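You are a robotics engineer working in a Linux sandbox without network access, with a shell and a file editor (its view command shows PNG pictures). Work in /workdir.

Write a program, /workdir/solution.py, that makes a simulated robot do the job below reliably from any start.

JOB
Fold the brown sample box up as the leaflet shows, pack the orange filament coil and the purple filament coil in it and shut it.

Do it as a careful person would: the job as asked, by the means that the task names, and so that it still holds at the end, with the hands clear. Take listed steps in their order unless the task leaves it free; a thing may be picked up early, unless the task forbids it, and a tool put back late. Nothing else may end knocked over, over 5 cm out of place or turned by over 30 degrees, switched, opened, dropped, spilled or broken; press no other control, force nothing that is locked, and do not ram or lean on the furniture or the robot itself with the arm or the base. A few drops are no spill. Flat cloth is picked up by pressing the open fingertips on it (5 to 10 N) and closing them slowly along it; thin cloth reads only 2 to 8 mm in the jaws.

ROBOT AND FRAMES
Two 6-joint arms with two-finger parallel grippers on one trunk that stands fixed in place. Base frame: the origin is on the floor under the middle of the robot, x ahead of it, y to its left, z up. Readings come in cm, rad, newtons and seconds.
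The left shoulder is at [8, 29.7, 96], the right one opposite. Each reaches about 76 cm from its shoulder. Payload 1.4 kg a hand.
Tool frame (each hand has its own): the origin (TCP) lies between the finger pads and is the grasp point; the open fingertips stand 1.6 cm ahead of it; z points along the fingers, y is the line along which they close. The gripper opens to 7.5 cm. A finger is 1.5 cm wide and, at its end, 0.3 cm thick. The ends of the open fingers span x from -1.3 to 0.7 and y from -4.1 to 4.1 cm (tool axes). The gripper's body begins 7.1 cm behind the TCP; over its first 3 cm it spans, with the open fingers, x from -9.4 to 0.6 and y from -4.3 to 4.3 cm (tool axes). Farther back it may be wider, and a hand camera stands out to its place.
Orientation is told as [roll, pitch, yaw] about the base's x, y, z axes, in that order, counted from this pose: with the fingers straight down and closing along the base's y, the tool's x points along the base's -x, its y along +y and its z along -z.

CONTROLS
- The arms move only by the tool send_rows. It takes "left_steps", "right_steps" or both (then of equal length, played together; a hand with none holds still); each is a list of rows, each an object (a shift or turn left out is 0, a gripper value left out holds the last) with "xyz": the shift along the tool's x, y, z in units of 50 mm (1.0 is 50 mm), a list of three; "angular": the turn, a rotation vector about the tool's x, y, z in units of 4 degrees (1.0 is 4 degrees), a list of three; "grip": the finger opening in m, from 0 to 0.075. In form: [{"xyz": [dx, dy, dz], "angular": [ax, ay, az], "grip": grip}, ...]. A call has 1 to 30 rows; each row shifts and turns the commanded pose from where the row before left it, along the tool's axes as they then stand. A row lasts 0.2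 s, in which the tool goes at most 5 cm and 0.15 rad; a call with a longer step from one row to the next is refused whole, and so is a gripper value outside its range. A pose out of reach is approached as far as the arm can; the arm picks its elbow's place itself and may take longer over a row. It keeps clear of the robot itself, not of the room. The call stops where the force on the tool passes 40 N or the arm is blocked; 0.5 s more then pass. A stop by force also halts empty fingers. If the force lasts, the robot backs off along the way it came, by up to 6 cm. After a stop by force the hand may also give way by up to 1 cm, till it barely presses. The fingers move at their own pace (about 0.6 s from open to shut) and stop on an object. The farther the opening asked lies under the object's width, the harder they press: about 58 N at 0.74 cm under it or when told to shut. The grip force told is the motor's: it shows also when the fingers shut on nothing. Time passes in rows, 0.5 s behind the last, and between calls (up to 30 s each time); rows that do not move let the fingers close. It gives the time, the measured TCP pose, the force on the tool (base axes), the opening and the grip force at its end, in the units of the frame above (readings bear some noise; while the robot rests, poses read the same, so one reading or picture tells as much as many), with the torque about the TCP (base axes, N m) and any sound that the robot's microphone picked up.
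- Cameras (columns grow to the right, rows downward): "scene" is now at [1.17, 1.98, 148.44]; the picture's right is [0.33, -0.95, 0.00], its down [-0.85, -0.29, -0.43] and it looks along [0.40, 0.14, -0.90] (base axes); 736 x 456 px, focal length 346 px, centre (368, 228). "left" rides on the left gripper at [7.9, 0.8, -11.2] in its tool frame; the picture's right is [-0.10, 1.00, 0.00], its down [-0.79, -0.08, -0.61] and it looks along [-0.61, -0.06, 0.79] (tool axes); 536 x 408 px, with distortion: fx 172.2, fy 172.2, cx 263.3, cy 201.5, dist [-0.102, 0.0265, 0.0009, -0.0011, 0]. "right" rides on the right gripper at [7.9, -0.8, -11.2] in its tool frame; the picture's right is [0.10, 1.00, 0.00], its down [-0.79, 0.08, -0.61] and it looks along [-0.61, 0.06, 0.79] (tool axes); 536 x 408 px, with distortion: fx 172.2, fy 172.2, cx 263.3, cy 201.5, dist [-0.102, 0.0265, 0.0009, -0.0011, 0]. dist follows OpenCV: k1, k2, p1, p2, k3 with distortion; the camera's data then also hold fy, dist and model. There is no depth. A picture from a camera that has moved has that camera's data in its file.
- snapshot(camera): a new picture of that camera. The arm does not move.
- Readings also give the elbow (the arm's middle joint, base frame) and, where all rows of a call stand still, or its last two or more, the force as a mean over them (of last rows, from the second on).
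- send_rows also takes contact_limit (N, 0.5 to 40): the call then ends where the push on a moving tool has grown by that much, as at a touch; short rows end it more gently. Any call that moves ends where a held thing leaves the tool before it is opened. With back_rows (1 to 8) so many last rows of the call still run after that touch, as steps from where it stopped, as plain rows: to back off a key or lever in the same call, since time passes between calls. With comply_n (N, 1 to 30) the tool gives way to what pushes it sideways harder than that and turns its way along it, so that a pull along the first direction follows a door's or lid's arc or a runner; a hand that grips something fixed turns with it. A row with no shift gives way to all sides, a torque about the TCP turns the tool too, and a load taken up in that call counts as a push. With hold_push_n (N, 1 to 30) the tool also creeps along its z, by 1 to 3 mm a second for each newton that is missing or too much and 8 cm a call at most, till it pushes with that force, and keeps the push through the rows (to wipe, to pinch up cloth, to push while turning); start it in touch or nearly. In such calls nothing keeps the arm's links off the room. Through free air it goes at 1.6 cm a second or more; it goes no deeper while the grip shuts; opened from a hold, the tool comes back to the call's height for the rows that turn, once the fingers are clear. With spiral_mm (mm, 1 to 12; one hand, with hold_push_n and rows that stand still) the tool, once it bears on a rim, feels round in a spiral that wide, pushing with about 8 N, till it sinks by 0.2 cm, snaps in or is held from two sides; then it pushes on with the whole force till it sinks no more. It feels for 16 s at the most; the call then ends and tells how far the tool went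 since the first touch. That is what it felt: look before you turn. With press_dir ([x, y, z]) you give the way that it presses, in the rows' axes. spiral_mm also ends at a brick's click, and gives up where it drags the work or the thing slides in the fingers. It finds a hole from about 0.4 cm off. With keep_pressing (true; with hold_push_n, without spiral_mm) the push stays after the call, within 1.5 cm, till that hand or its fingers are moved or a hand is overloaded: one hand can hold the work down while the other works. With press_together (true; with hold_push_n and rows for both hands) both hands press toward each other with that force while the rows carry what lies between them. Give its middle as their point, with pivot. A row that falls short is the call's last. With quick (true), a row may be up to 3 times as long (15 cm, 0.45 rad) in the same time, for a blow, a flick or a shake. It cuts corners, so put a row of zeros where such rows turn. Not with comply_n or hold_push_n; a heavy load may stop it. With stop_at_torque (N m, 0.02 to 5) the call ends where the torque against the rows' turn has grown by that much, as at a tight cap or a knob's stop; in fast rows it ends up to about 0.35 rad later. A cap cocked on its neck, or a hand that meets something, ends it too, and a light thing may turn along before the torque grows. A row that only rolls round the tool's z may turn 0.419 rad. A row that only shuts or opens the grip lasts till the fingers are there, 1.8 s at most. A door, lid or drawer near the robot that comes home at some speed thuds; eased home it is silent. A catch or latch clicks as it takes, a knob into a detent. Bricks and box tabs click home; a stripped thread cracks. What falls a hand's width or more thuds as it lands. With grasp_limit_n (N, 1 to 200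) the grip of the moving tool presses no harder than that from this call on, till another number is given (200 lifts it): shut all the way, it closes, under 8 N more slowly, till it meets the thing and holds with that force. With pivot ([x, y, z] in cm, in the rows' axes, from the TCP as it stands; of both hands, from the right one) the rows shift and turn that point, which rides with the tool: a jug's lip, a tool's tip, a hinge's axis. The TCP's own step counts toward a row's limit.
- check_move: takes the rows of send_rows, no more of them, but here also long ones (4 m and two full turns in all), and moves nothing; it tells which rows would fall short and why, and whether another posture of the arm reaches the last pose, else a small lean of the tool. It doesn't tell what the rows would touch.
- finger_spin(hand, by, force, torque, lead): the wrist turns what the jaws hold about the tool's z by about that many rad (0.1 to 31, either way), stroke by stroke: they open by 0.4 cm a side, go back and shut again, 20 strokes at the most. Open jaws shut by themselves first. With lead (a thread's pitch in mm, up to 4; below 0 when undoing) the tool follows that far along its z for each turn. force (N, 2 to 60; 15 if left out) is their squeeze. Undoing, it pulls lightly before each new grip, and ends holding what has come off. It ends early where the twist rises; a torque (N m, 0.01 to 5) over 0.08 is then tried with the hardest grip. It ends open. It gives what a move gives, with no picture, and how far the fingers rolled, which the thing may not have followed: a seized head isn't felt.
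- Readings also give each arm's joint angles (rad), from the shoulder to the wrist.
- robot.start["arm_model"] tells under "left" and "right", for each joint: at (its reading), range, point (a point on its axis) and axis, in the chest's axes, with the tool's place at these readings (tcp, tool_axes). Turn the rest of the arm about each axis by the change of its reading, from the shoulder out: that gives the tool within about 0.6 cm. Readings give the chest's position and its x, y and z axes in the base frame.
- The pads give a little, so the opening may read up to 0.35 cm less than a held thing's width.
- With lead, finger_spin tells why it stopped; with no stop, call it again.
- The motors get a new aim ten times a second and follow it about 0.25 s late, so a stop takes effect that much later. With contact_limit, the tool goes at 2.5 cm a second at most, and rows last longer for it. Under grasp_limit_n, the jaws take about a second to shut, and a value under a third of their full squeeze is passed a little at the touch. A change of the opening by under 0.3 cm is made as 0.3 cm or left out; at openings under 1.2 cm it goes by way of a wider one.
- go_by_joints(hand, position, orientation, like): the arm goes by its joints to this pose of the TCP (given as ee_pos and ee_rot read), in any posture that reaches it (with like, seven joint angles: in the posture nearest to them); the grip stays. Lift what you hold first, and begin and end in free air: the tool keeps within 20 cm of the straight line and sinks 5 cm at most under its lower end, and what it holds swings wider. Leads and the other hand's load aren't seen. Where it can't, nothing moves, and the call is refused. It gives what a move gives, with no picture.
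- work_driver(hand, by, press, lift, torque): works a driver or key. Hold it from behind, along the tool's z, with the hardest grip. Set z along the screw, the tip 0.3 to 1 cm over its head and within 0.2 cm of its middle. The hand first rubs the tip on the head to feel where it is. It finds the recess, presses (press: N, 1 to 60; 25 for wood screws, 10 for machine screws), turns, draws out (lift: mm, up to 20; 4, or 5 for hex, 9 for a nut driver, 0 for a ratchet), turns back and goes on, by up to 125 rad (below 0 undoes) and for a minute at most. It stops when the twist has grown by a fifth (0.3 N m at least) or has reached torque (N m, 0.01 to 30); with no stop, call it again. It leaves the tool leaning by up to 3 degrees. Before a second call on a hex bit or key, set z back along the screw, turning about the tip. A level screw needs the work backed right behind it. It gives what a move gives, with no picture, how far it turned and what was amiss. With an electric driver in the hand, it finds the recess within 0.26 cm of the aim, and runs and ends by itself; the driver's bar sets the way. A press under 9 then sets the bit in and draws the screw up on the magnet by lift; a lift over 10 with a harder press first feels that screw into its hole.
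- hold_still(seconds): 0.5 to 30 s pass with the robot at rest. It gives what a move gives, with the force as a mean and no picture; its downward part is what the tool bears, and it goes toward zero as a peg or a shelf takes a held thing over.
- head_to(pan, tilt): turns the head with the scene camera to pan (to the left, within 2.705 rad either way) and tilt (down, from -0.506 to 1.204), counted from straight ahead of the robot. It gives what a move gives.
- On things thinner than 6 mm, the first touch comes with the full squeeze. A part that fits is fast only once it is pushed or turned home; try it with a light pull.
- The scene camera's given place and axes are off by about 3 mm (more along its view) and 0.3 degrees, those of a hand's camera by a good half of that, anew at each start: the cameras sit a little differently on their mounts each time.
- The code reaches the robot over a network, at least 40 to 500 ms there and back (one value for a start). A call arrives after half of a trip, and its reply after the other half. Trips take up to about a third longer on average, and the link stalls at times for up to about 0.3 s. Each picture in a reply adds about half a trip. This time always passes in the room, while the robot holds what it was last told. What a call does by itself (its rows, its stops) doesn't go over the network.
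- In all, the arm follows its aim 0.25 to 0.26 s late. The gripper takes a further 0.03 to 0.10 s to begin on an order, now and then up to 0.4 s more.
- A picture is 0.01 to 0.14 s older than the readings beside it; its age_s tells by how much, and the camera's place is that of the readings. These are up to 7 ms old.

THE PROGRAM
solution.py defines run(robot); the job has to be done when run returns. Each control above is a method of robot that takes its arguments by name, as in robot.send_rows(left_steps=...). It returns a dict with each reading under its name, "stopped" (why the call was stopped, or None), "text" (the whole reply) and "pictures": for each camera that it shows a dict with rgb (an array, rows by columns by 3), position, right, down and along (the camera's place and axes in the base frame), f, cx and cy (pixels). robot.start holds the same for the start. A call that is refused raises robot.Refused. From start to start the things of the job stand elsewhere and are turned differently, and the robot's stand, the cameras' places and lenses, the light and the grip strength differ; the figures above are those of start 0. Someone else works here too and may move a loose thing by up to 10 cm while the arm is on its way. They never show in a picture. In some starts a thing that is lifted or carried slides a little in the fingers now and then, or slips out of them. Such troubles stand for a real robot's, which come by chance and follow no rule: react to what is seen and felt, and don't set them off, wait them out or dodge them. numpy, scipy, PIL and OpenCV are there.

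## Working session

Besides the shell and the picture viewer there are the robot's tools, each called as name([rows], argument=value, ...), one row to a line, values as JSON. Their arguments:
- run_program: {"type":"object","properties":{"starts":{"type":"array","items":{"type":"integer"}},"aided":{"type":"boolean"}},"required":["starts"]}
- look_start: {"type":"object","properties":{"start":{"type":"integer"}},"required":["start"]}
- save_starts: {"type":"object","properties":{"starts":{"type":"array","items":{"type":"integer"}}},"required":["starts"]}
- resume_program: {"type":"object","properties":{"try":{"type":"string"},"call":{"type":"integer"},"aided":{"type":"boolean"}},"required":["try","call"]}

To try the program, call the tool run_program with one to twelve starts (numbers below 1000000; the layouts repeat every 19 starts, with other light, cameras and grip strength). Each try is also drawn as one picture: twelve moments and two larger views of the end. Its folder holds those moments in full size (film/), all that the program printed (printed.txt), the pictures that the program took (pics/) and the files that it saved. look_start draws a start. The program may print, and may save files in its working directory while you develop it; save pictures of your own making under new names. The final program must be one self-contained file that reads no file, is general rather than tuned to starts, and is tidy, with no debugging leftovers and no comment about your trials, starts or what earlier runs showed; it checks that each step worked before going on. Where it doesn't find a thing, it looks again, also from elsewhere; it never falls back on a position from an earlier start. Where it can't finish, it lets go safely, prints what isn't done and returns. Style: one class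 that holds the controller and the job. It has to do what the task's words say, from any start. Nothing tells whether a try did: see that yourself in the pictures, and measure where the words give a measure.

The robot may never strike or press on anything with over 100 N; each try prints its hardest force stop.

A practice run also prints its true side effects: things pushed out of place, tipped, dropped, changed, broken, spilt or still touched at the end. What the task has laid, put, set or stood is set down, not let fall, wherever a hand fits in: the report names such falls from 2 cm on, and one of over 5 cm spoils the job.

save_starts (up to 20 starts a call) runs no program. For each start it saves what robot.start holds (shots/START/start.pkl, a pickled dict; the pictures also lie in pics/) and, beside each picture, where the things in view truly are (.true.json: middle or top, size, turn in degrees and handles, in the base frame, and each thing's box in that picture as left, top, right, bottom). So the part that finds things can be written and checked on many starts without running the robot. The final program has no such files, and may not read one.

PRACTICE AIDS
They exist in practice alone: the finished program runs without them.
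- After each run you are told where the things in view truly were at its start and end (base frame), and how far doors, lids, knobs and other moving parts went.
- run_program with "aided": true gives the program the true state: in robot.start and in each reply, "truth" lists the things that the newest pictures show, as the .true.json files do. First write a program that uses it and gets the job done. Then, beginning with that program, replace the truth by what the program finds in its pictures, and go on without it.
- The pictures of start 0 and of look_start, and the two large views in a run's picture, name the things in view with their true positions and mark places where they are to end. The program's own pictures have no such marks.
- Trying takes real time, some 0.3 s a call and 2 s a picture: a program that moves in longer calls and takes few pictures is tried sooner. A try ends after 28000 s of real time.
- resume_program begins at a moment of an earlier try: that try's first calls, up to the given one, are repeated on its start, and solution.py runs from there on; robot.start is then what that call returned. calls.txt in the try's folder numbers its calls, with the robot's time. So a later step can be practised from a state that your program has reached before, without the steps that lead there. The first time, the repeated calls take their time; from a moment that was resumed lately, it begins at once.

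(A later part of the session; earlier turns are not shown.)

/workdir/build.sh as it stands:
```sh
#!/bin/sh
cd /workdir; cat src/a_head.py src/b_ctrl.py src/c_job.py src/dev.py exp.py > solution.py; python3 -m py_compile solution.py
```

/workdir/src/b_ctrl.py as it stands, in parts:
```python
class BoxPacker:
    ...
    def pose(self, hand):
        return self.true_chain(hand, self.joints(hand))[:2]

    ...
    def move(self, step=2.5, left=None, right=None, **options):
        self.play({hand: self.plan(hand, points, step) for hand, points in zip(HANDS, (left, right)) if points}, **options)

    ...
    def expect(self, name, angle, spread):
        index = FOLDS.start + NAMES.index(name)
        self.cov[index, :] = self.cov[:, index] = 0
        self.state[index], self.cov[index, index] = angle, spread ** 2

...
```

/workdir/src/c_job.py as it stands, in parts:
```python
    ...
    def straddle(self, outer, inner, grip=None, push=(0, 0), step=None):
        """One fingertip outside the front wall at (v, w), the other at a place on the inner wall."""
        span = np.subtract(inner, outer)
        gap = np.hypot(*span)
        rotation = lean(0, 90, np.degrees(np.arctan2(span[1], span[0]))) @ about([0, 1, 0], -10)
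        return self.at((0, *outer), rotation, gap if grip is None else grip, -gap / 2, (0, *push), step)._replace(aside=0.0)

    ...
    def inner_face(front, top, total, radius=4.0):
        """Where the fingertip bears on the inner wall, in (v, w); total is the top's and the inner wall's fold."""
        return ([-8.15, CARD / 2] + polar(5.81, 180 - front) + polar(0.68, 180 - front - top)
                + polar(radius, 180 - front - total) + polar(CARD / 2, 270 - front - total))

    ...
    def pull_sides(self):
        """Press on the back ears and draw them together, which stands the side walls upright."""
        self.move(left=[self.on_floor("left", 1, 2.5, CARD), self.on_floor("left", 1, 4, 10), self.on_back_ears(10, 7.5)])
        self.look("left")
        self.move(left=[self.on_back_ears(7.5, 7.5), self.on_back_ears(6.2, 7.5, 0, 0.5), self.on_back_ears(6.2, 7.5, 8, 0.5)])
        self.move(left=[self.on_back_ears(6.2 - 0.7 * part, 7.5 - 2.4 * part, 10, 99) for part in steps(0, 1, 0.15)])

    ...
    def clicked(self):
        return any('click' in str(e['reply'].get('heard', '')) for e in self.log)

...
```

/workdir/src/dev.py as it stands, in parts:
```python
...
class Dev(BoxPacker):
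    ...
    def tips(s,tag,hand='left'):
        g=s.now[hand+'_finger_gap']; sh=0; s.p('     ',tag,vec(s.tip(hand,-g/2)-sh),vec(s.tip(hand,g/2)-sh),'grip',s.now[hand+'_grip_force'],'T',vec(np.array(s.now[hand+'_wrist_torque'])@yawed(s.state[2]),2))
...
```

```bash
cd /workdir; ls runs | tail -1; cat runs/$(ls runs | tail -1)/trace.txt | cut -c1-230
```

```text
057_start12
RESUMED ('056_start12', 162) ee diff ['(-0.01,0.01,0.02)', '(0.01,0,0.02)']
#163 t=375 R(0,-7.1,5.2) d(0.4,-0.4,-0.3) F(2,-2,7) g5.3 front=88 top=20 inner=54 Sn=77 EnF=90 EnB=82 Sf=75 EfF=94 EfB=82 | box(39.1,8.3,2.2)
      slid (0.3,-8.8,2.5) (0.4,-6.4,7.2) grip 1.1 T (0.06,0.03,0.06)
#164 t=381 L(0,6.6,9.7) d(-0.2,0.2,-0.3) F(-6,-2,0) g7.5 front=87 top=25 inner=54 Sn=78 EnF=89 EnB=82 Sf=76 EfF=94 EfB=82 | box(39.1,8.3,2.2)
#165 see left share 0.65 (0.1s) est front=88 top=30 inner=48 Sn=79 EnF=79 EnB=82 Sf=76 EfF=77 EfB=82 (39.1,8.3,2.2) TRUE front=87 top=25 inner=54 Sn=78 EnF=89 EnB=82 Sf=76 EfF=94 EfB=82 | box(39.1,8.3,2.2)
#166 t=383 L(0,6.6,5.9) d(0,0.4,-0.2) F(1,-1,12) g7.4 front=86 top=27 inner=54 Sn=80 EnF=89 EnB=82 Sf=76 EfF=93 EfB=81 | box(39.1,8.3,2.2)
#167 t=385 L(0,6.6,5.2) d(0.1,1.8,-0.8) F(-2,4,17) g5.0 front=83 top=46 inner=54 Sn=92 EnF=89 EnB=65 Sf=92 EfF=89 EfB=59 | box(39.1,8.3,2.2)
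      pulled (0.2,-9.0,1.7) (0.3,-6.6,6.3) grip 1.2 T (0.08,-0.05,0.07)
#168 t=386 R(0,-7.0,4.7) d(-0.1,-0.3,-1.4) F(-1,-3,2) g5.2 front=82 top=54 inner=61 Sn=92 EnF=89 EnB=64 Sf=92 EfF=89 EfB=59 | box(39.1,8.3,2.2)
      total 78 P 5.0 (-0.2,-8.7,1.1) (0,-6.1,5.6) grip 1.8 T (0.12,0.03,-0.03)
#169 t=387 R(0,-7.0,4.5) d(-0.1,-0.2,-1.2) F(0,-4,-2) g4.9 front=82 top=58 inner=66 Sn=92 EnF=89 EnB=65 Sf=92 EfF=89 EfB=59 | box(39.1,8.3,2.2)
      total 90 P 3.0 (-0.2,-8.6,1.3) (-0.1,-5.8,5.3) grip 2.2 T (0.06,-0.03,0.03)
#170 t=388 R(0,-6.9,4.1) d(-0.1,-0.2,-0.8) F(0,-6,-2) g4.6 front=82 top=54 inner=75 Sn=92 EnF=89 EnB=65 Sf=92 EfF=89 EfB=59 | box(39.1,8.3,2.2)
      total 102 P 3.0 (-0.1,-8.5,1.4) (-0.1,-5.8,5.1) grip 4.4 T (0.09,-0.03,0.01)
#171 t=390 R(0,-7.0,3.8) d(-0.1,-0.2,-0.6) F(-1,-6,-1) g4.3 front=83 top=50 inner=82 Sn=92 EnF=89 EnB=65 Sf=92 EfF=89 EfB=59 | box(39.1,8.3,2.2)
      total 115 P 3.0 (-0.1,-8.5,1.5) (-0.1,-5.7,4.9) grip 3.6 T (0.03,-0.02,0.04)
#172 t=391 R(0,-7.1,3.5) d(-0.1,-0.1,-0.4) F(-1,-7,1) g4.0 front=85 top=43 inner=93 Sn=92 EnF=90 EnB=65 Sf=92 EfF=90 EfB=59 | box(39.1,8.3,2.2)
      total 128 P 3.0 (-0.1,-8.5,1.6) (-0.2,-5.9,4.6) grip 11.7 T (-0.07,-0.12,0)
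#173 t=393 R(0,-7.1,3.4) d(-0.1,-0.1,-0.2) F(-1,-7,2) g3.3 front=87 top=39 inner=104 Sn=92 EnF=90 EnB=65 Sf=92 EfF=90 EfB=59 | box(39.1,8.3,2.2)
      total 138 P 3.2 (-0.1,-8.4,2.1) (-0.1,-6.0,4.3) grip 9.6 T (-0.19,-0.08,0.10)
#174 t=395 R(0,-7.2,3.4) d(-0.1,0,-0.2) F(-1,-5,0) g2.7 front=88 top=49 inner=104 Sn=92 EnF=90 EnB=65 Sf=92 EfF=90 EfB=59 | box(39.1,8.3,2.2)
      total 148 P 3.0 (-0.1,-8.3,2.5) (-0.1,-6.0,3.9) grip 6.5 T (-0.01,-0.05,0.02)
#175 t=397 R(0,-7.3,3.1) d(0,0.1,-0.2) F(-5,-6,2) g2.0 front=89 top=55 inner=106 Sn=92 EnF=90 EnB=65 Sf=92 EfF=90 EfB=59 | box(39.1,8.3,2.2)
      total 160 P 3.0 (0,-8.2,2.6) (-0.1,-6.3,3.3) grip 3.3 T (0.02,-0.01,0.03)
#176 t=399 R(0,-7.5,2.8) d(-0.1,0.2,-0.1) F(-4,-6,3) g1.6 front=90 top=58 inner=110 Sn=92 EnF=90 EnB=65 Sf=92 EfF=90 EfB=59 | box(39.1,8.3,2.2)
      total 170 P 3.0 (-0.1,-8.1,2.5) (-0.1,-6.5,2.8) grip 2.6 T (0.05,-0.03,0.10)
#177 t=401 R(0,-7.7,2.6) d(0,0.3,-0.1) F(-5,-6,3) g1.2 front=90 top=60 inner=116 Sn=92 EnF=90 EnB=65 Sf=92 EfF=90 EfB=59 | box(39.1,8.3,2.2)
      total 178 P 3.0 (0,-8.1,2.5) (0,-6.9,2.5) grip 2.3 T (0.03,-0.03,0.09)
#178 t=403 R(0,-7.8,2.4) d(0.1,0.1,0.1) F(-5,-7,3) g0.9 front=90 top=61 inner=119 Sn=92 EnF=90 EnB=65 Sf=92 EfF=90 EfB=59 | box(39.1,8.3,2.2)
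#179 t=404 R(0,-7.8,2.4) d(0.1,0.1,0.1) F(-2,-4,3) g0.9 front=90 top=61 inner=119 Sn=92 EnF=90 EnB=65 Sf=92 EfF=90 EfB=59 | box(39.1,8.3,2.2)
#180 t=406 R(0,-7.8,2.4) d(0,0.2,0.1) F(-2,-5,5) g0.8 front=90 top=61 inner=119 Sn=92 EnF=90 EnB=65 Sf=92 EfF=90 EfB=59 | box(39.1,8.3,2.2)
#181 t=407 L(0,6.6,9.7) d(0.3,0.4,0) F(-1,1,-3) g6.0 front=90 top=61 inner=119 Sn=92 EnF=90 EnB=64 Sf=92 EfF=90 EfB=64 | box(39.1,8.3,2.0)
   TEXT left hand OOR: row 19 (row 19: the arm would meet the other arm; short by 1.3 cm and 0.07 rad)
   TEXT stopped in row 19 (left hand): the force on the tool passed its limit at 40 N (the readings are from after the stop); CMD=MEAS
#182 t=412 L(-4.3,-4.6,7.8) d(0,0,0) F(5,0,-2) g0.0 front=90 top=61 inner=119 Sn=92 EnF=90 EnB=64 Sf=92 EfF=90 EfB=64 | box(39.3,8.1,1.1)
Traceback (most recent call last):
  File "solution.py", line 1235, in run
    try: experiment(d)
         ~~~~~~~~~~^^^
  File "solution.py", line 1263, in experiment
    d.move(left=[d.at((-4,0,11),lean(0,-90,45),0),top(8)]); d.look()
    ~~~~~~^^^^^^^^^^^^^^^^^^^^^^^^^^^^^^^^^^^^^^^^^^^^^^^^
  File "solution.py", line 456, in move
    self.play({hand: self.plan(hand, points, step) for hand, points in zip(HANDS, (left, right)) if points}, **options)
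    ~~~~~~~~~^^^^^^^^^^^^^^^^^^^^^^^^^^^^^^^^^^^^^^^^^^^^^^^^^^^^^^^^^^^^^^^^^^^^^^^^^^^^^^^^^^^^^^^^^^^^^^^^^^^^^^^^^^
  File "solution.py", line 1186, in play
    if ok: raise ok
           ^^^^^^^^
  File "solution.py", line 1179, in play
    try: BoxPacker.play(s,plans,**kw); ok=None
         ~~~~~~~~~~~~~~^^^^^^^^^^^^^^
  File "solution.py", line 445, in play
    raise Halted(stopped or "out of reach")
<run_path>.Halted: stopped in row 19 (left hand): the force on the tool passed its limit at 40 N (the readings are from after the stop); the commanded pose is now the measured one
```

```bash
cd /workdir && cat > exp.py <<'E'
RESUME=('056_start12',162)
def experiment(d):
    d.use_truth=True; d.TILT=55; d.X=38
    def st(h,top,total,r,H,P,step=0.4):
        inner=d.inner_face(90,top,total,r)
        h=min(h,inner[1])
        return d.straddle((-8.3,h),inner,None,(H,-P),step)
    d.move(right=[st(4,25,58,3,2,1),st(4,28,66,2.3,1,3)]); d.tips('slid','right')
    d.expect("front", 88, 2); d.expect("top", 28, 3); d.expect("inner", 40, 6)
    d.pull_sides(); d.tips('pulled','right')
    P=0
    for h,top,total,r,H in ((4.3,35,66,1.7,5),(4.3,35,66,1.7,6),(4.3,50,85,1.9,6),(4.2,65,102,2.2,6),(4.1,80,120,2.6,6),(3.8,90,136,3,6),(3.1,92,152,3.4,6),(2.4,92,166,3.8,5),(1.9,90,178,4.1,4)):
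        wp=st(h,top,total,r,H,P); d.move(right=[wp]); d.tips(f'total {total} P {P:.1f}','right')
        err=(d.pose('right')[0]-wp.position)[2]
        P=np.clip(P+2.5*err+(1 if total>70 else 0),-3,17)
    for squeeze in (12, 25, 60):
        if not d.clicked():
            d.move(right=[d.straddle((-8.3, 1.9), (-7.3, 1.9), 0, (1, -P), 0.3)] * 4, grasp_limit_n=squeeze)
    print('clicked',d.clicked())
    if not d.clicked():
        # wipe down from near the top
        for k,(gap,P) in enumerate(((1.35,12),(1.2,18))):
            d.move(right=[d.straddle((-8.5, 1.9), (-6.0, 1.9), None, (2, 0), 0.5),d.straddle((-8.4, 4.4), (-6.4, 4.4), None, (3, 0), 0.5),d.straddle((-8.3, 4.4), (-8.3+gap, 4.4), None, (2, 0), 0.3)],grasp_limit_n=200); d.tips('high','right')
            for h in (3.5,2.5,1.5): d.move(right=[d.straddle((-8.3, h), (-8.3+gap, h), None, (2, -P), 0.3)]); d.tips('wipe','right')
            d.move(right=[d.straddle((-8.3, 1.5), (-7.3, 1.5), 0, (1, -P), 0.3)] * 4)
            if d.clicked(): break
        print('clicked',d.clicked())
E
sh build.sh
```

```text
(no output)
```

resume_program(try="056_start12", call=162, aided=true)

```text
start 12: the program ran to its end; ended at 425 s after 30 calls; force stops 0; side effects: sample box is still touched; sample box front is still touched; sample box inner is still touched; sample box right back ear is still touched; sample box left back ear is still touched; picture: runs/058_start12/film.png
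truly, at the start (base frame, cm): brown sample box middle [36.4, 14.1, 74.2], turned -5.0 degrees; orange filament coil middle [32.3, -21.4, 74.8], turned 78.0 degrees; brown sample box inside top [36.4, 14.3, 74.3], turned -5.0 degrees; purple filament coil middle [61.8, -16.3, 74.8], turned -154.0 degrees; brown sample box left side middle [25.9, 15.0, 74.2], turned to -0.0 degrees (shut 90.0, open 0.0); brown sample box left front ear middle [25.0, 4.3, 74.2], turned to 0.0 degrees (shut 90.0, open 0.0); brown sample box front wall middle [35.5, 3.1, 74.2], turned to 0.0 degrees (shut 90.0, open 0.0); brown sample box wall top middle [35.2, -0.1, 74.2], turned to -0.0 degrees (shut 90.0, open 0.0); brown sample box inner wall middle [35.0, -3.3, 74.2], turned to -0.0 degrees (shut 90.0, open 0.0); brown sample box left back ear middle [26.8, 25.7, 74.2], turned to -0.0 degrees (shut 90.0, open 0.0); brown sample box back wall middle [37.3, 25.2, 74.2], turned to -0.1 degrees (shut 90.0, open 0.0); brown sample box right side middle [46.9, 13.3, 74.2], turned to -0.0 degrees (shut 90.0, open 0.0); brown sample box right front ear middle [46.0, 2.5, 74.2], turned to 0.0 degrees (shut 90.0, open 0.0); brown sample box right back ear middle [47.8, 24.0, 74.2], turned to -0.0 degrees (shut 90.0, open 0.0); brown sample box lid middle [38.2, 35.7, 74.2], turned to 0.0 degrees (shut 90.0, open 0.0); brown sample box left lid wing middle [28.8, 36.8, 74.2], turned to -0.0 degrees (shut 90.0, open 0.0)
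truly, at the end (base frame, cm): brown sample box middle [37.3, 7.7, 74.1], turned 1.0 degrees; orange filament coil middle [32.3, -21.4, 74.8], turned 78.0 degrees; brown sample box inside top [37.3, 7.9, 74.3], turned 1.0 degrees; purple filament coil middle [61.8, -16.3, 74.8], turned -154.0 degrees; brown sample box front wall middle [37.5, -0.4, 77.1], turned to 90.4 degrees (shut 90.0, open 0.0); brown sample box inner wall middle [37.5, 0.2, 77.4], turned to 114.9 degrees (shut 90.0, open 0.0); brown sample box back wall middle [37.0, 18.8, 74.1], turned to 0.0 degrees (shut 90.0, open 0.0); brown sample box wall top middle [37.5, -0.1, 80.1], turned to 65.0 degrees (shut 90.0, open 0.0); brown sample box left front ear middle [32.7, -0.2, 77.1], turned to 89.9 degrees (shut 90.0, open 0.0); brown sample box right front ear middle [42.3, 0.0, 77.1], turned to 89.9 degrees (shut 90.0, open 0.0); brown sample box right back ear middle [43.3, 18.3, 77.1], turned to 29.8 degrees (shut 90.0, open 0.0); brown sample box left back ear middle [31.7, 17.2, 77.1], turned to 53.5 degrees (shut 90.0, open 0.0); brown sample box lid middle [36.8, 29.4, 74.1], turned to -0.0 degrees (shut 90.0, open 0.0); brown sample box left side middle [29.6, 7.6, 77.1], turned to 88.1 degrees (shut 90.0, open 0.0); brown sample box right side middle [45.0, 7.9, 77.1], turned to 88.1 degrees (shut 90.0, open 0.0); brown sample box right lid wing middle [46.2, 29.9, 74.2], turned to 0.3 degrees (shut 90.0, open 0.0)
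truly, parts that move: brown sample box left side turns from 90 (shut) to 0 (open) degrees: -0 at the start, -0 to 92 on the way, 88.1 at the end; brown sample box left front ear turns from 90 (shut) to 0 (open) degrees: 0 at the start, 0 to 103.3 on the way, 89.9 at the end; brown sample box front wall turns from 90 (shut) to 0 (open) degrees: 0 at the start, 0 to 93.1 on the way, 90.4 at the end; brown sample box wall top turns from 90 (shut) to 0 (open) degrees: -0 at the start, -0 to 71.6 on the way, 65 at the end; brown sample box inner wall turns from 90 (shut) to 0 (open) degrees: -0 at the start, -0 to 115.1 on the way, 114.9 at the end; brown sample box left back ear turns from 90 (shut) to 0 (open) degrees: -0 at the start, -0 to 82.3 on the way, 53.5 at the end; brown sample box back wall turns from 90 (shut) to 0 (open) degrees: -0.1 at the start, -0.3 to 4.3 on the way, 0 at the end; brown sample box right side turns from 90 (shut) to 0 (open) degrees: -0 at the start, -0 to 90.9 on the way, 88.1 at the end
clicked False
clicked False
```

```bash
cd /workdir; ls runs | tail -1; cat runs/$(ls runs | tail -1)/trace.txt | sed -e 's/ E[nf]B=[0-9]*//g' | cut -c1-200
```

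```text
058_start12
RESUMED ('056_start12', 162) ee diff ['(-0.01,0.01,0.02)', '(0.01,0,0.02)']
#163 t=375 R(0,-7.0,5.8) d(0.2,-0.2,-0.3) F(1,-2,4) g4.5 front=91 top=18 inner=52 Sn=77 EnF=95 Sf=75 EfF=98 | box(39.1,8.3,2.2)
      slid (0.1,-8.5,3.7) (0.2,-6.0,7.3) grip 1.4 T (0.22,0.04,-0.01)
#164 t=380 L(0,6.6,9.7) d(-0.3,0.2,-0.3) F(-6,-3,0) g7.5 front=90 top=24 inner=52 Sn=78 EnF=93 Sf=76 EfF=98 | box(39.1,8.3,2.2)
#165 see left share 0.69 (0.1s) est front=89 top=30 inner=48 Sn=79 EnF=79 Sf=76 EfF=77 (39.1,8.3,2.2) TRUE front=90 top=24 inner=52 Sn=78 EnF=93 Sf=76 EfF=98 | box(39.1,8.3,2.2)
#166 t=382 L(0,6.6,5.9) d(-0.1,0.4,-0.3) F(2,-1,12) g7.4 front=89 top=26 inner=52 Sn=80 EnF=91 Sf=76 EfF=97 | box(39.1,8.3,2.2)
#167 t=384 L(0,6.6,5.2) d(0,1.9,-0.9) F(-1,3,17) g4.9 front=83 top=47 inner=53 Sn=92 EnF=89 Sf=91 EfF=89 | box(39.1,8.3,2.2)
      pulled (-0.1,-9.0,2.9) (0,-6.4,6.4) grip 0.2 T (0.13,0.03,-0.03)
   TEXT stopped in row 2 (right hand): the held thing left the tool; CMD=MEAS
#169 t=387 R(0,-7.3,5.8) d(0,1.1,0.9) F(0,-3,-3) g3.5 front=82 top=39 inner=47 back=4 Sn=90 EnF=89 Sf=88 EfF=89 | box(38.8,9.9,4.4) tilt4
      total 66 P 0.0 (0,-7.1,5.2) (-0.1,-5.3,8.2) grip 0.9 T (-0.09,0.01,-0.01)
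#170 t=388 R(0,-7.3,5.8) d(-0.4,1.1,0.4) F(1,-1,0) g3.5 front=80 top=38 inner=46 Sn=91 EnF=89 Sf=85 EfF=88 | box(38.5,10.2,3.8) tilt2
      total 66 P 2.1 (-0.4,-7.1,4.8) (-0.4,-5.3,7.7) grip 0.6 T (0.11,-0.04,0.03)
#171 t=390 R(0,-7.0,5.5) d(-0.7,1.5,0.3) F(-1,-1,-3) g3.5 front=85 top=42 inner=47 Sn=90 EnF=89 Sf=82 EfF=89 | box(38.2,10.4,3.3)
      total 85 P 3.1 (-0.7,-6.7,4.6) (-0.8,-4.3,7.1) grip 0.6 T (0.11,0.03,-0.02)
#172 t=393 R(0,-6.8,5.1) d(-0.7,1.6,0.5) F(-5,-4,3) g3.5 front=88 top=46 inner=52 Sn=90 EnF=90 Sf=82 EfF=92 | box(38.2,10.4,3.5)
      total 102 P 4.8 (-0.7,-6.7,4.6) (-0.8,-3.8,6.5) grip 0.5 T (0.11,0,-0.03)
#173 t=396 R(0,-6.7,4.5) d(-0.6,2.3,0.6) F(-5,-7,6) g3.2 front=90 top=42 inner=72 Sn=90 EnF=90 Sf=83 EfF=94 | box(38.2,10.5,3.5)
      total 120 P 6.9 (-0.6,-6.0,4.6) (-0.6,-2.9,5.6) grip 1.5 T (0.09,-0.05,0.14)
   TEXT stopped in row 8 (right hand): the held thing left the tool; CMD=MEAS
#175 t=399 R(0,-6.8,3.9) d(-0.5,2.5,-0.5) F(-4,-6,6) g2.8 front=89 top=57 inner=90 Sn=90 EnF=90 Sf=86 EfF=91 | box(38.1,10.8,4.4)
      total 136 P 9.3 (-0.5,-5.6,3.1) (-0.5,-2.9,3.5) grip 2.6 T (-0.05,0.05,0.08)
#176 t=401 R(0,-7.0,3.0) d(-0.4,2.7,-0.4) F(-5,-7,6) g2.6 front=89 top=63 inner=93 Sn=91 EnF=90 Sf=87 EfF=90 | box(38.1,10.9,4.9)
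      total 152 P 8.9 (-0.4,-5.6,2.4) (-0.4,-3.0,2.7) grip 2.5 T (-0.04,0.07,0.11)
#177 t=402 R(0,-7.4,2.3) d(-0.4,2.7,-0.6) F(2,0,6) g1.9 front=89 top=66 inner=103 Sn=91 EnF=90 Sf=88 EfF=90 | box(38.1,10.9,5.1)
      total 166 P 8.8 (-0.4,-5.6,1.6) (-0.4,-3.8,1.7) grip 2.2 T (-0.04,0.08,-0.02)
#178 t=403 R(0,-7.7,1.9) d(-0.3,2.7,-0.4) F(3,4,8) g1.2 front=90 top=69 inner=109 Sn=91 EnF=90 Sf=88 EfF=90 | box(38.0,11.0,5.3)
      total 178 P 8.2 (-0.3,-5.6,1.4) (-0.3,-4.5,1.5) grip 6.8 T (-0.29,-0.01,0.11)
#179 t=404 R(0,-7.8,1.9) d(-0.4,2.1,-0.6) F(5,8,9) g1.0 front=90 top=70 inner=110 Sn=91 EnF=90 Sf=88 EfF=90 | box(38.1,10.6,4.2)
#180 t=406 R(0,-7.8,1.9) d(-0.4,2.1,-0.5) F(1,6,8) g0.9 front=90 top=71 inner=109 Sn=91 EnF=90 Sf=88 EfF=90 | box(38.1,10.6,4.0)
#181 t=407 R(0,-7.8,1.9) d(-0.4,1.9,-0.5) F(3,7,9) g0.9 front=90 top=72 inner=109 Sn=91 EnF=90 Sf=88 EfF=90 | box(38.1,10.5,3.6)
#182 t=410 R(0,-7.6,4.4) d(-0.2,1.8,-0.4) F(6,6,-3) g1.3 front=90 top=71 inner=108 Sn=91 EnF=90 Sf=88 EfF=90 | box(38.1,10.3,4.0) tilt1
      high (-0.2,-6.5,3.9) (-0.2,-5.2,4.0) grip 0.2 T (0.10,0.01,-0.07)
#183 t=411 R(0,-7.6,3.5) d(-1.2,0.5,-2.8) F(0,1,3) g1.4 front=90 top=69 inner=106 Sn=88 EnF=90 Sf=88 EfF=90 | box(37.9,8.7,2.2)
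      wipe (-1.2,-7.8,0.7) (-1.2,-6.5,0.7) grip 1.8 T (0.08,0.11,-0.10)
#184 t=412 R(0,-7.6,2.5) d(-1.3,0.3,-2.2) F(0,0,8) g1.4 front=90 top=69 inner=107 Sn=88 EnF=90 Sf=88 EfF=90 | box(37.9,8.6,2.2)
      wipe (-1.3,-8.0,0.3) (-1.3,-6.6,0.3) grip 1.1 T (0,0.10,-0.04)
#185 t=414 R(0,-7.6,1.5) d(-1.2,0.3,-1.2) F(-1,0,12) g1.4 front=90 top=69 inner=107 Sn=88 EnF=90 Sf=88 EfF=90 | box(37.9,8.6,2.4)
      wipe (-1.2,-8.0,0.3) (-1.2,-6.6,0.3) grip 1.2 T (-0.06,0.07,-0.09)
#186 t=415 R(0,-7.8,1.5) d(-1.1,0.2,-1.2) F(2,4,12) g0.9 front=90 top=69 inner=111 Sn=88 EnF=90 Sf=88 EfF=90 | box(37.9,8.6,2.2)
   TEXT stopped in row 11 (right hand): the held thing left the tool; CMD=MEAS
#188 t=419 R(0,-7.7,4.4) d(-1.3,0.1,-1.3) F(1,2,-3) g1.1 front=90 top=63 inner=115 lid=4 Sn=88 EnF=90 Sf=88 EfF=90 | box(37.6,8.2,1.8) tilt6
      high (-1.3,-8.2,3.1) (-1.3,-7.1,3.1) grip 5.5 T (-0.10,0.02,0.01)
#189 t=421 R(0,-7.7,3.5) d(-2.0,-0.7,-3.1) F(0,1,8) g1.0 front=90 top=65 inner=114 Sn=88 EnF=90 Sf=88 EfF=90 | box(37.3,7.7,1.3)
      wipe (-2.0,-8.9,0.4) (-2.0,-7.9,0.3) grip 0.8 T (-0.02,0.02,-0.04)
#190 t=422 R(0,-7.7,2.5) d(-2.0,-0.7,-2.3) F(-1,1,13) g1.0 front=90 top=65 inner=114 Sn=88 EnF=90 Sf=88 EfF=90 | box(37.3,7.7,1.3)
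      wipe (-2.0,-8.9,0.2) (-2.0,-7.9,0.2) grip 0.8 T (-0.05,0.08,-0.11)
#191 t=424 R(0,-7.7,1.5) d(-2.0,-0.7,-1.4) F(-1,1,18) g1.0 front=90 top=65 inner=114 Sn=88 EnF=90 Sf=88 EfF=90 | box(37.3,7.7,1.3)
      wipe (-2.0,-8.9,0.1) (-2.0,-7.9,0.1) grip 0.5 T (-0.03,0.10,-0.16)
#192 t=425 R(0,-7.8,1.5) d(-2.0,-0.7,-1.4) F(1,4,16) g0.9 front=90 top=65 inner=115 Sn=88 EnF=90 Sf=88 EfF=90 | box(37.3,7.7,1.3)
```

```bash
cd /workdir && cat > exp.py <<'E'
RESUME=('056_start12',162)
def experiment(d):
    d.use_truth=True; d.TILT=55; d.X=38
    def st(h,top,total,r,H,P,step=0.4):
        inner=d.inner_face(90,top,total,r)
        return d.straddle((-8.3,min(h,inner[1])),inner,None,(H,-P),step)
    def flat(slope,r,H,P,top=90,step=0.4):
        inner=d.inner_face(90,top,90+slope,r)
        return d.straddle((-8.3,inner[1]-(inner[0]+8.3)/np.tan(np.radians(slope))),inner,None,(H,-P),step)
    def go(tag,*w,**k): d.move(right=list(w),**k); d.tips(tag,'right')
    go('slid',st(3,25,60,3,3,1),st(2.6,28,66,2.1,4,3))
    go('a',st(2.2,50,90,1.9,5,7))
    go('b',st(1.9,70,112,1.9,5,12))
    go('flat38',flat(38,1.9,4,17))
    go('flat45',flat(45,2.1,4,19))
    go('flat55',flat(55,2.4,4,19))
    for slope,r,P in ((65,2.8,14),(75,3.2,10),(88,3.6,8)): go(f'flat{slope}',flat(slope,r,2,P))
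    for squeeze in (12, 25, 60):
        if not d.clicked():
            d.move(right=[d.straddle((-8.3, 1.9), (-7.3, 1.9), 0, (1, -8), 0.3)] * 4, grasp_limit_n=squeeze)
    print('clicked',d.clicked())
    if not d.clicked():
        d.expect("front", 90, 1); d.expect("top", 80, 3); d.expect("inner", 100, 3)
        d.pull_sides()
        print('clicked',d.clicked())
E
sh build.sh
```

```text
(no output)
```

resume_program(try="056_start12", call=162, aided=true)

```text
start 12: the program ran to its end; ended at 404 s after 16 calls; force stops 0; side effects: sample box front is still touched; sample box roll is still touched; sample box inner is still touched; sample box right back ear is still touched; sample box left back ear is still touched; picture: runs/059_start12/film.png
truly, at the start (base frame, cm): brown sample box middle [36.4, 14.1, 74.2], turned -5.0 degrees; orange filament coil middle [32.3, -21.4, 74.8], turned 78.0 degrees; brown sample box inside top [36.4, 14.3, 74.3], turned -5.0 degrees; purple filament coil middle [61.8, -16.3, 74.8], turned -154.0 degrees; brown sample box left side middle [25.9, 15.0, 74.2], turned to -0.0 degrees (shut 90.0, open 0.0); brown sample box left front ear middle [25.0, 4.3, 74.2], turned to 0.0 degrees (shut 90.0, open 0.0); brown sample box front wall middle [35.5, 3.1, 74.2], turned to 0.0 degrees (shut 90.0, open 0.0); brown sample box wall top middle [35.2, -0.1, 74.2], turned to -0.0 degrees (shut 90.0, open 0.0); brown sample box inner wall middle [35.0, -3.3, 74.2], turned to -0.0 degrees (shut 90.0, open 0.0); brown sample box left back ear middle [26.8, 25.7, 74.2], turned to -0.0 degrees (shut 90.0, open 0.0); brown sample box back wall middle [37.3, 25.2, 74.2], turned to -0.1 degrees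 (shut 90.0, open 0.0); brown sample box right side middle [46.9, 13.3, 74.2], turned to -0.0 degrees (shut 90.0, open 0.0); brown sample box right front ear middle [46.0, 2.5, 74.2], turned to 0.0 degrees (shut 90.0, open 0.0); brown sample box right back ear middle [47.8, 24.0, 74.2], turned to -0.0 degrees (shut 90.0, open 0.0); brown sample box lid middle [38.2, 35.7, 74.2], turned to 0.0 degrees (shut 90.0, open 0.0); brown sample box left lid wing middle [28.8, 36.8, 74.2], turned to -0.0 degrees (shut 90.0, open 0.0)
truly, at the end (base frame, cm): brown sample box middle [39.1, 8.4, 74.1], turned 2.0 degrees; orange filament coil middle [32.3, -21.4, 74.8], turned 78.0 degrees; brown sample box inside top [39.1, 8.5, 74.3], turned 2.0 degrees; purple filament coil middle [61.8, -16.3, 74.8], turned -154.0 degrees; brown sample box wall top middle [39.5, 0.4, 80.3], turned to 17.5 degrees (shut 90.0, open 0.0); brown sample box inner wall middle [39.4, 2.0, 78.2], turned to 129.3 degrees (shut 90.0, open 0.0); brown sample box front wall middle [39.5, 0.2, 77.1], turned to 90.4 degrees (shut 90.0, open 0.0); brown sample box left back ear middle [34.0, 16.7, 77.0], turned to 74.6 degrees (shut 90.0, open 0.0); brown sample box right back ear middle [43.7, 16.8, 77.2], turned to 81.3 degrees (shut 90.0, open 0.0); brown sample box back wall middle [38.6, 19.4, 74.1], turned to 0.1 degrees (shut 90.0, open 0.0); brown sample box right front ear middle [44.4, 0.8, 77.2], turned to 89.9 degrees (shut 90.0, open 0.0); brown sample box left front ear middle [34.8, 0.3, 77.0], turned to 90.0 degrees (shut 90.0, open 0.0); brown sample box left side middle [31.6, 8.0, 77.1], turned to 91.7 degrees (shut 90.0, open 0.0); brown sample box right side middle [46.9, 8.7, 77.1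], turned to 86.4 degrees (shut 90.0, open 0.0); brown sample box lid middle [38.2, 30.0, 74.2], turned to -0.1 degrees (shut 90.0, open 0.0); brown sample box left lid wing middle [28.7, 29.9, 74.2], turned to 0.1 degrees (shut 90.0, open 0.0)
truly, parts that move: brown sample box left side turns from 90 (shut) to 0 (open) degrees: -0 at the start, -0 to 91.7 on the way, 91.7 at the end; brown sample box left front ear turns from 90 (shut) to 0 (open) degrees: 0 at the start, 0 to 103.3 on the way, 90 at the end; brown sample box front wall turns from 90 (shut) to 0 (open) degrees: 0 at the start, 0 to 93.1 on the way, 90.4 at the end; brown sample box wall top turns from 90 (shut) to 0 (open) degrees: -0 at the start, -0 to 21.7 on the way, 17.5 at the end; brown sample box inner wall turns from 90 (shut) to 0 (open) degrees: -0 at the start, -0 to 129.3 on the way, 129.3 at the end; brown sample box left back ear turns from 90 (shut) to 0 (open) degrees: -0 at the start, -0 to 82.3 on the way, 74.6 at the end; brown sample box back wall turns from 90 (shut) to 0 (open) degrees: -0.1 at the start, -0.1 to 0.1 on the way, 0.1 at the end; brown sample box right side turns from 90 (shut) to 0 (open) degrees: -0 at the start, -0 to 86.4 on the way, 86.4 at the end
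clicked False
clicked False
```

```bash
cd /workdir; ls runs | tail -1; cat runs/$(ls runs | tail -1)/trace.txt | sed -e 's/ E[nf]B=[0-9]*//g' | cut -c1-200
```

```text
059_start12
RESUMED ('056_start12', 162) ee diff ['(-0.01,0.01,0.02)', '(0.01,0,0.02)']
#163 t=375 R(0,-7.1,5.1) d(0.2,-0.1,0.2) F(2,-5,6) g5.6 front=91 top=22 inner=37 Sn=77 EnF=96 Sf=75 EfF=98 | box(39.1,8.3,2.2)
      slid (0.2,-8.4,2.7) (0.2,-6.1,7.8) grip 0.1 T (-0.17,0.02,-0.02)
#164 t=377 R(0,-7.0,4.4) d(0.2,-0.2,0.4) F(0,-6,6) g5.1 front=92 top=19 inner=55 Sn=77 EnF=95 Sf=76 EfF=99 | box(39.1,8.3,2.2)
      a (0.1,-8.5,2.6) (0.2,-6.0,7.0) grip 2.5 T (0.43,0.07,0.05)
#165 t=378 R(0,-7.0,3.8) d(0,-0.2,0.8) F(0,-10,14) g4.6 front=92 top=18 inner=62 Sn=78 EnF=95 Sf=76 EfF=100 | box(39.1,8.3,2.2)
      b (-0.1,-8.4,2.6) (0,-5.9,6.5) grip 5.0 T (0.69,0.15,0.12)
#166 t=379 R(0,-7.1,3.4) d(-0.1,0,0.9) F(-1,-8,22) g4.3 front=93 top=13 inner=74 Sn=78 EnF=101 Sf=77 EfF=101 | box(39.1,8.3,2.2)
      flat38 (-0.1,-8.4,2.6) (0,-5.9,6.0) grip 17.6 T (0.63,0.15,0.12)
#167 t=380 R(0,-7.1,3.4) d(0,-0.1,1.4) F(0,-6,20) g3.6 front=93 top=18 inner=71 Sn=78 EnF=102 Sf=78 EfF=102 | box(39.1,8.3,2.2)
      flat45 (-0.1,-8.4,3.4) (0,-5.9,6.0) grip 13.1 T (0.67,0.17,0.10)
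#168 t=383 R(0,-7.1,3.3) d(0,0,1.8) F(-1,-7,22) g3.0 front=92 top=19 inner=72 Sn=79 EnF=102 Sf=79 EfF=102 | box(39.1,8.3,2.2)
      flat55 (0,-8.3,4.2) (0,-5.9,6.0) grip 10.3 T (0.47,0.22,-0.04)
#169 t=385 R(0,-7.2,3.0) d(0.2,0.2,2.6) F(-3,-7,20) g2.7 front=92 top=19 inner=74 Sn=80 EnF=102 Sf=80 EfF=102 | box(39.1,8.3,2.2)
      flat65 (0.2,-8.2,5.0) (0.2,-5.8,6.2) grip 15.7 T (0.38,0.11,0.06)
#170 t=387 R(0,-7.4,2.7) d(0.2,0.6,3.1) F(-4,-9,23) g2.4 front=92 top=16 inner=80 Sn=80 EnF=102 Sf=80 EfF=102 | box(39.1,8.3,2.4)
      flat75 (0.2,-8.0,5.3) (0.2,-5.7,6.1) grip 21.9 T (0.35,0.12,0.13)
#171 t=389 R(0,-7.7,2.4) d(0.3,0.9,3.5) F(-5,-9,22) g2.0 front=91 top=5 inner=98 Sn=81 EnF=97 Sf=81 EfF=97 | box(39.1,8.3,2.5)
      flat88 (0.3,-7.9,5.7) (0.3,-5.8,6.0) grip 46.1 T (0.71,0.27,0.17)
#172 t=391 R(0,-7.8,1.9) d(0.3,1.0,3.9) F(-4,-6,23) g2.1 front=91 top=15 inner=92 Sn=82 EnF=98 Sf=82 EfF=98 | box(39.1,8.3,2.5)
#173 t=392 R(0,-7.8,1.9) d(0.3,0.8,3.8) F(-3,-4,24) g1.9 front=91 top=11 inner=100 Sn=83 EnF=96 Sf=83 EfF=96 | box(39.1,8.3,2.5)
#174 t=394 R(0,-7.8,1.9) d(0.3,0.3,3.8) F(-4,-5,24) g1.0 front=90 top=12 inner=121 Sn=84 EnF=90 Sf=84 EfF=90 | box(39.1,8.3,2.5)
#175 t=399 L(0,6.6,9.7) d(-0.4,0.2,-0.3) F(-5,-2,0) g7.5 front=90 top=16 inner=126 Sn=86 EnF=90 Sf=86 EfF=90 | box(39.1,8.4,2.5)
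#176 see left share 0.34 (0.1s) est front=90 top=80 inner=100 Sn=79 EnF=79 Sf=76 EfF=77 (39.1,8.3,2.2) TRUE front=90 top=16 inner=127 Sn=86 EnF=90 Sf=86 EfF=90 | box(39.1,8.4,2.5)
#177 t=402 L(0,6.6,5.9) d(-0.3,0.4,-0.3) F(-1,-2,12) g7.5 front=90 top=16 inner=128 Sn=86 EnF=90 Sf=86 EfF=90 | box(39.1,8.4,2.5)
#178 t=404 L(0,6.6,5.2) d(-0.8,0.6,-0.3) F(-1,1,18) g5.0 front=90 top=18 inner=129 Sn=92 EnF=90 Sf=86 EfF=90 | box(39.1,8.4,2.5)
```

```bash
cd /workdir && cat > exp.py <<'E'
RESUME=('056_start12',162)
def experiment(d):
    d.use_truth=True; d.TILT=55; d.X=38
    def st(h,top,total,r,H,P,step=0.4):
        inner=d.inner_face(90,top,total,r)
        return d.straddle((-8.3,min(h,inner[1])),inner,None,(H,-P),step)
    def flat(slope,r,H,P,top=90,step=0.4):
        inner=d.inner_face(90,top,90+slope,r)
        return d.straddle((-8.3,inner[1]-(inner[0]+8.3)/np.tan(np.radians(slope))),inner,None,(H,-P),step)
    def go(tag,*w,**k): d.move(right=list(w),**k); d.tips(tag,'right')
    go('slid',st(3.6,25,58,3,3,1),st(3.6,28,64,2.2,2,3))
    d.expect("front", 88, 2); d.expect("top", 24, 3); d.expect("inner", 50, 6)
    d.pull_sides(); d.tips('pulled','right')
    go('a',st(2.8,50,90,1.9,4,5))
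    go('b',st(2.2,70,112,1.9,5,10))
    go('flat38',flat(38,1.9,5,16))
    go('flat45',flat(45,2.1,5,18))
    go('flat55',flat(55,2.4,4,18))
    for slope,r,P in ((65,2.8,14),(75,3.2,10),(88,3.6,8)): go(f'flat{slope}',flat(slope,r,2,P))
    for squeeze in (12, 25, 60):
        if not d.clicked():
            d.move(right=[d.straddle((-8.3, 1.9), (-7.3, 1.9), 0, (1, -8), 0.3)] * 4, grasp_limit_n=squeeze)
    print('clicked',d.clicked())
E
sh build.sh
```

```text
(no output)
```

resume_program(try="056_start12", call=162, aided=true)

```text
start 12: the program ran to its end; ended at 406 s after 17 calls; force stops 0; side effects: sample box front is still touched; sample box inner is still touched; sample box right back ear is still touched; sample box left back ear is still touched; picture: runs/060_start12/film.png
truly, at the start (base frame, cm): brown sample box middle [36.4, 14.1, 74.2], turned -5.0 degrees; orange filament coil middle [32.3, -21.4, 74.8], turned 78.0 degrees; brown sample box inside top [36.4, 14.3, 74.3], turned -5.0 degrees; purple filament coil middle [61.8, -16.3, 74.8], turned -154.0 degrees; brown sample box left side middle [25.9, 15.0, 74.2], turned to -0.0 degrees (shut 90.0, open 0.0); brown sample box left front ear middle [25.0, 4.3, 74.2], turned to 0.0 degrees (shut 90.0, open 0.0); brown sample box front wall middle [35.5, 3.1, 74.2], turned to 0.0 degrees (shut 90.0, open 0.0); brown sample box wall top middle [35.2, -0.1, 74.2], turned to -0.0 degrees (shut 90.0, open 0.0); brown sample box inner wall middle [35.0, -3.3, 74.2], turned to -0.0 degrees (shut 90.0, open 0.0); brown sample box left back ear middle [26.8, 25.7, 74.2], turned to -0.0 degrees (shut 90.0, open 0.0); brown sample box back wall middle [37.3, 25.2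, 74.2], turned to -0.1 degrees (shut 90.0, open 0.0); brown sample box right side middle [46.9, 13.3, 74.2], turned to -0.0 degrees (shut 90.0, open 0.0); brown sample box right front ear middle [46.0, 2.5, 74.2], turned to 0.0 degrees (shut 90.0, open 0.0); brown sample box right back ear middle [47.8, 24.0, 74.2], turned to -0.0 degrees (shut 90.0, open 0.0); brown sample box lid middle [38.2, 35.7, 74.2], turned to 0.0 degrees (shut 90.0, open 0.0); brown sample box left lid wing middle [28.8, 36.8, 74.2], turned to -0.0 degrees (shut 90.0, open 0.0)
truly, at the end (base frame, cm): brown sample box middle [38.9, 7.8, 74.1], turned 1.0 degrees; orange filament coil middle [32.3, -21.4, 74.8], turned 78.0 degrees; brown sample box inside top [38.9, 8.0, 74.3], turned 1.0 degrees; purple filament coil middle [61.8, -16.3, 74.8], turned -154.0 degrees; brown sample box inner wall middle [39.1, 0.3, 77.3], turned to 111.7 degrees (shut 90.0, open 0.0); brown sample box front wall middle [39.1, -0.3, 77.1], turned to 90.3 degrees (shut 90.0, open 0.0); brown sample box wall top middle [39.1, 0.0, 80.1], turned to 68.3 degrees (shut 90.0, open 0.0); brown sample box left front ear middle [34.4, -0.1, 77.0], turned to 89.8 degrees (shut 90.0, open 0.0); brown sample box right front ear middle [43.7, 0.1, 77.0], turned to 89.8 degrees (shut 90.0, open 0.0); brown sample box back wall middle [38.7, 18.9, 74.2], turned to 0.3 degrees (shut 90.0, open 0.0); brown sample box right back ear middle [44.0, 17.5, 77.0], turned to 52.8 degrees (shut 90.0, open 0.0); brown sample box left back ear middle [33.7, 17.0, 77.0], turned to 59.5 degrees (shut 90.0, open 0.0); brown sample box left side middle [31.3, 7.7, 77.1], turned to 91.4 degrees (shut 90.0, open 0.0); brown sample box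 right side middle [46.5, 8.0, 77.1], turned to 91.3 degrees (shut 90.0, open 0.0); brown sample box lid middle [38.5, 29.4, 74.2], turned to -0.3 degrees (shut 90.0, open 0.0); brown sample box right lid wing middle [47.9, 30.0, 74.2], turned to 0.3 degrees (shut 90.0, open 0.0)
truly, parts that move: brown sample box left side turns from 90 (shut) to 0 (open) degrees: -0 at the start, -0 to 91.8 on the way, 91.4 at the end; brown sample box left front ear turns from 90 (shut) to 0 (open) degrees: 0 at the start, 0 to 103.3 on the way, 89.8 at the end; brown sample box front wall turns from 90 (shut) to 0 (open) degrees: 0 at the start, 0 to 93.1 on the way, 90.3 at the end; brown sample box wall top turns from 90 (shut) to 0 (open) degrees: -0 at the start, -0 to 91 on the way, 68.3 at the end; brown sample box inner wall turns from 90 (shut) to 0 (open) degrees: -0 at the start, -0 to 111.7 on the way, 111.7 at the end; brown sample box left back ear turns from 90 (shut) to 0 (open) degrees: -0 at the start, -0 to 82.3 on the way, 59.5 at the end; brown sample box back wall turns from 90 (shut) to 0 (open) degrees: -0.1 at the start, -0.1 to 0.5 on the way, 0.3 at the end; brown sample box right side turns from 90 (shut) to 0 (open) degrees: -0 at the start, -0 to 92 on the way, 91.3 at the end
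clicked False
```

```bash
cd /workdir; ls runs | tail -1; cat runs/$(ls runs | tail -1)/trace.txt | sed -e 's/ E[nf]B=[0-9]*//g' | cut -c1-200
```

```text
060_start12
RESUMED ('056_start12', 162) ee diff ['(-0.01,0.01,0.02)', '(0.01,0,0.02)']
#163 t=375 R(0,-7.1,5.6) d(0.2,-0.2,-0.3) F(1,-2,6) g4.7 front=92 top=25 inner=41 Sn=77 EnF=98 Sf=75 EfF=100 | box(39.1,8.3,2.2)
      slid (0.2,-8.5,3.3) (0.2,-6.1,7.4) grip 0.7 T (-0.04,0.13,-0.05)
#164 t=380 L(0,6.6,9.7) d(-0.2,0.3,-0.3) F(-6,-3,0) g7.5 front=90 top=27 inner=43 Sn=77 EnF=96 Sf=75 EfF=99 | box(39.1,8.3,2.5)
#165 see left share 0.64 (0.2s) est front=88 top=24 inner=50 Sn=79 EnF=79 Sf=76 EfF=77 (39.1,8.3,2.2) TRUE front=90 top=27 inner=43 Sn=77 EnF=96 Sf=75 EfF=99 | box(39.1,8.3,2.5)
#166 t=383 L(0,6.6,5.9) d(0,0.5,-0.2) F(0,-1,12) g7.4 front=89 top=30 inner=43 Sn=78 EnF=92 Sf=76 EfF=98 | box(39.1,8.3,2.5)
#167 t=385 L(0,6.6,5.2) d(0.1,2.0,-0.9) F(-1,4,18) g5.0 front=87 top=38 inner=44 Sn=92 EnF=90 Sf=92 EfF=90 | box(39.1,8.3,2.5)
      pulled (0,-8.7,2.9) (0.1,-6.2,6.9) grip 0.1 T (0.07,0.11,0)
#168 t=386 R(0,-7.0,4.7) d(-0.1,-0.1,-0.8) F(-4,-4,5) g4.7 front=90 top=50 inner=55 Sn=92 EnF=90 Sf=92 EfF=90 | box(39.1,8.3,2.5)
      a (-0.1,-8.5,2.0) (-0.1,-5.8,5.8) grip 1.1 T (0.15,0.02,-0.01)
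#169 t=387 R(0,-7.0,3.9) d(-0.2,-0.2,-0.8) F(-3,-5,10) g4.2 front=90 top=62 inner=67 Sn=92 EnF=90 Sf=92 EfF=90 | box(39.1,8.3,2.5)
      b (-0.2,-8.5,1.4) (-0.2,-5.9,4.7) grip 3.5 T (0.10,-0.02,0.01)
#170 t=388 R(0,-7.1,3.4) d(-0.4,-0.3,-0.8) F(-1,-3,18) g4.0 front=88 top=77 inner=59 Sn=91 EnF=90 Sf=91 EfF=90 | box(39.1,8.3,2.2)
      flat38 (-0.4,-8.7,1.0) (-0.4,-6.1,4.1) grip 6.3 T (0.14,-0.02,0.04)
#171 t=390 R(0,-7.1,3.4) d(-0.3,-0.2,-1.0) F(0,0,12) g3.6 front=88 top=90 inner=55 Sn=91 EnF=90 Sf=91 EfF=90 | box(39.1,8.3,2.2)
      flat45 (-0.2,-8.7,1.2) (-0.3,-6.0,3.6) grip 6.9 T (0.02,-0.02,0.07)
#172 t=392 R(0,-7.1,3.3) d(-0.3,-0.3,-1.0) F(0,1,11) g2.9 front=89 top=91 inner=62 Sn=91 EnF=90 Sf=91 EfF=90 | box(39.1,8.3,2.2)
      flat55 (-0.3,-8.7,1.5) (-0.3,-6.2,3.0) grip 5.2 T (0.04,0.06,0)
   TEXT stopped in row 7 (right hand): the held thing left the tool; CMD=MEAS
#174 t=397 R(0,-7.2,3.0) d(-0.6,-0.9,-1.2) F(0,2,5) g2.4 front=89 top=86 inner=78 Sn=91 EnF=90 Sf=91 EfF=90 | box(38.9,7.8,1.1)
      flat65 (-0.6,-9.3,1.4) (-0.6,-7.0,2.2) grip 2.5 T (0.04,0.04,-0.01)
#175 t=399 R(0,-7.4,2.7) d(-0.7,-0.4,-1.0) F(-4,-4,8) g2.0 front=89 top=86 inner=79 Sn=91 EnF=90 Sf=91 EfF=90 | box(38.9,7.8,1.1)
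      flat75 (-0.7,-8.8,1.4) (-0.7,-6.8,1.9) grip 7.5 T (0.19,-0.06,0.11)
#176 t=402 R(0,-7.7,2.4) d(-0.7,0.1,-0.5) F(-4,-8,7) g1.8 front=89 top=84 inner=83 Sn=91 EnF=90 Sf=91 EfF=90 | box(38.9,7.8,1.1)
      flat88 (-0.7,-8.5,1.8) (-0.7,-6.7,2.0) grip 51.2 T (0.84,0.04,0.02)
#177 t=403 R(0,-7.8,1.9) d(-0.7,0.1,-0.1) F(-5,-6,8) g1.9 front=89 top=83 inner=84 Sn=91 EnF=90 Sf=91 EfF=90 | box(38.9,7.8,1.1)
#178 t=405 R(0,-7.8,1.9) d(-0.7,0.1,-0.1) F(-2,-4,9) g1.9 front=89 top=81 inner=86 Sn=91 EnF=90 Sf=91 EfF=90 | box(38.9,7.8,1.1)
#179 t=406 R(0,-7.8,1.9) d(-0.7,-0.4,-0.1) F(-5,-5,9) g0.8 front=90 top=68 inner=112 Sn=91 EnF=90 Sf=91 EfF=90 | box(38.9,7.8,1.1)
```

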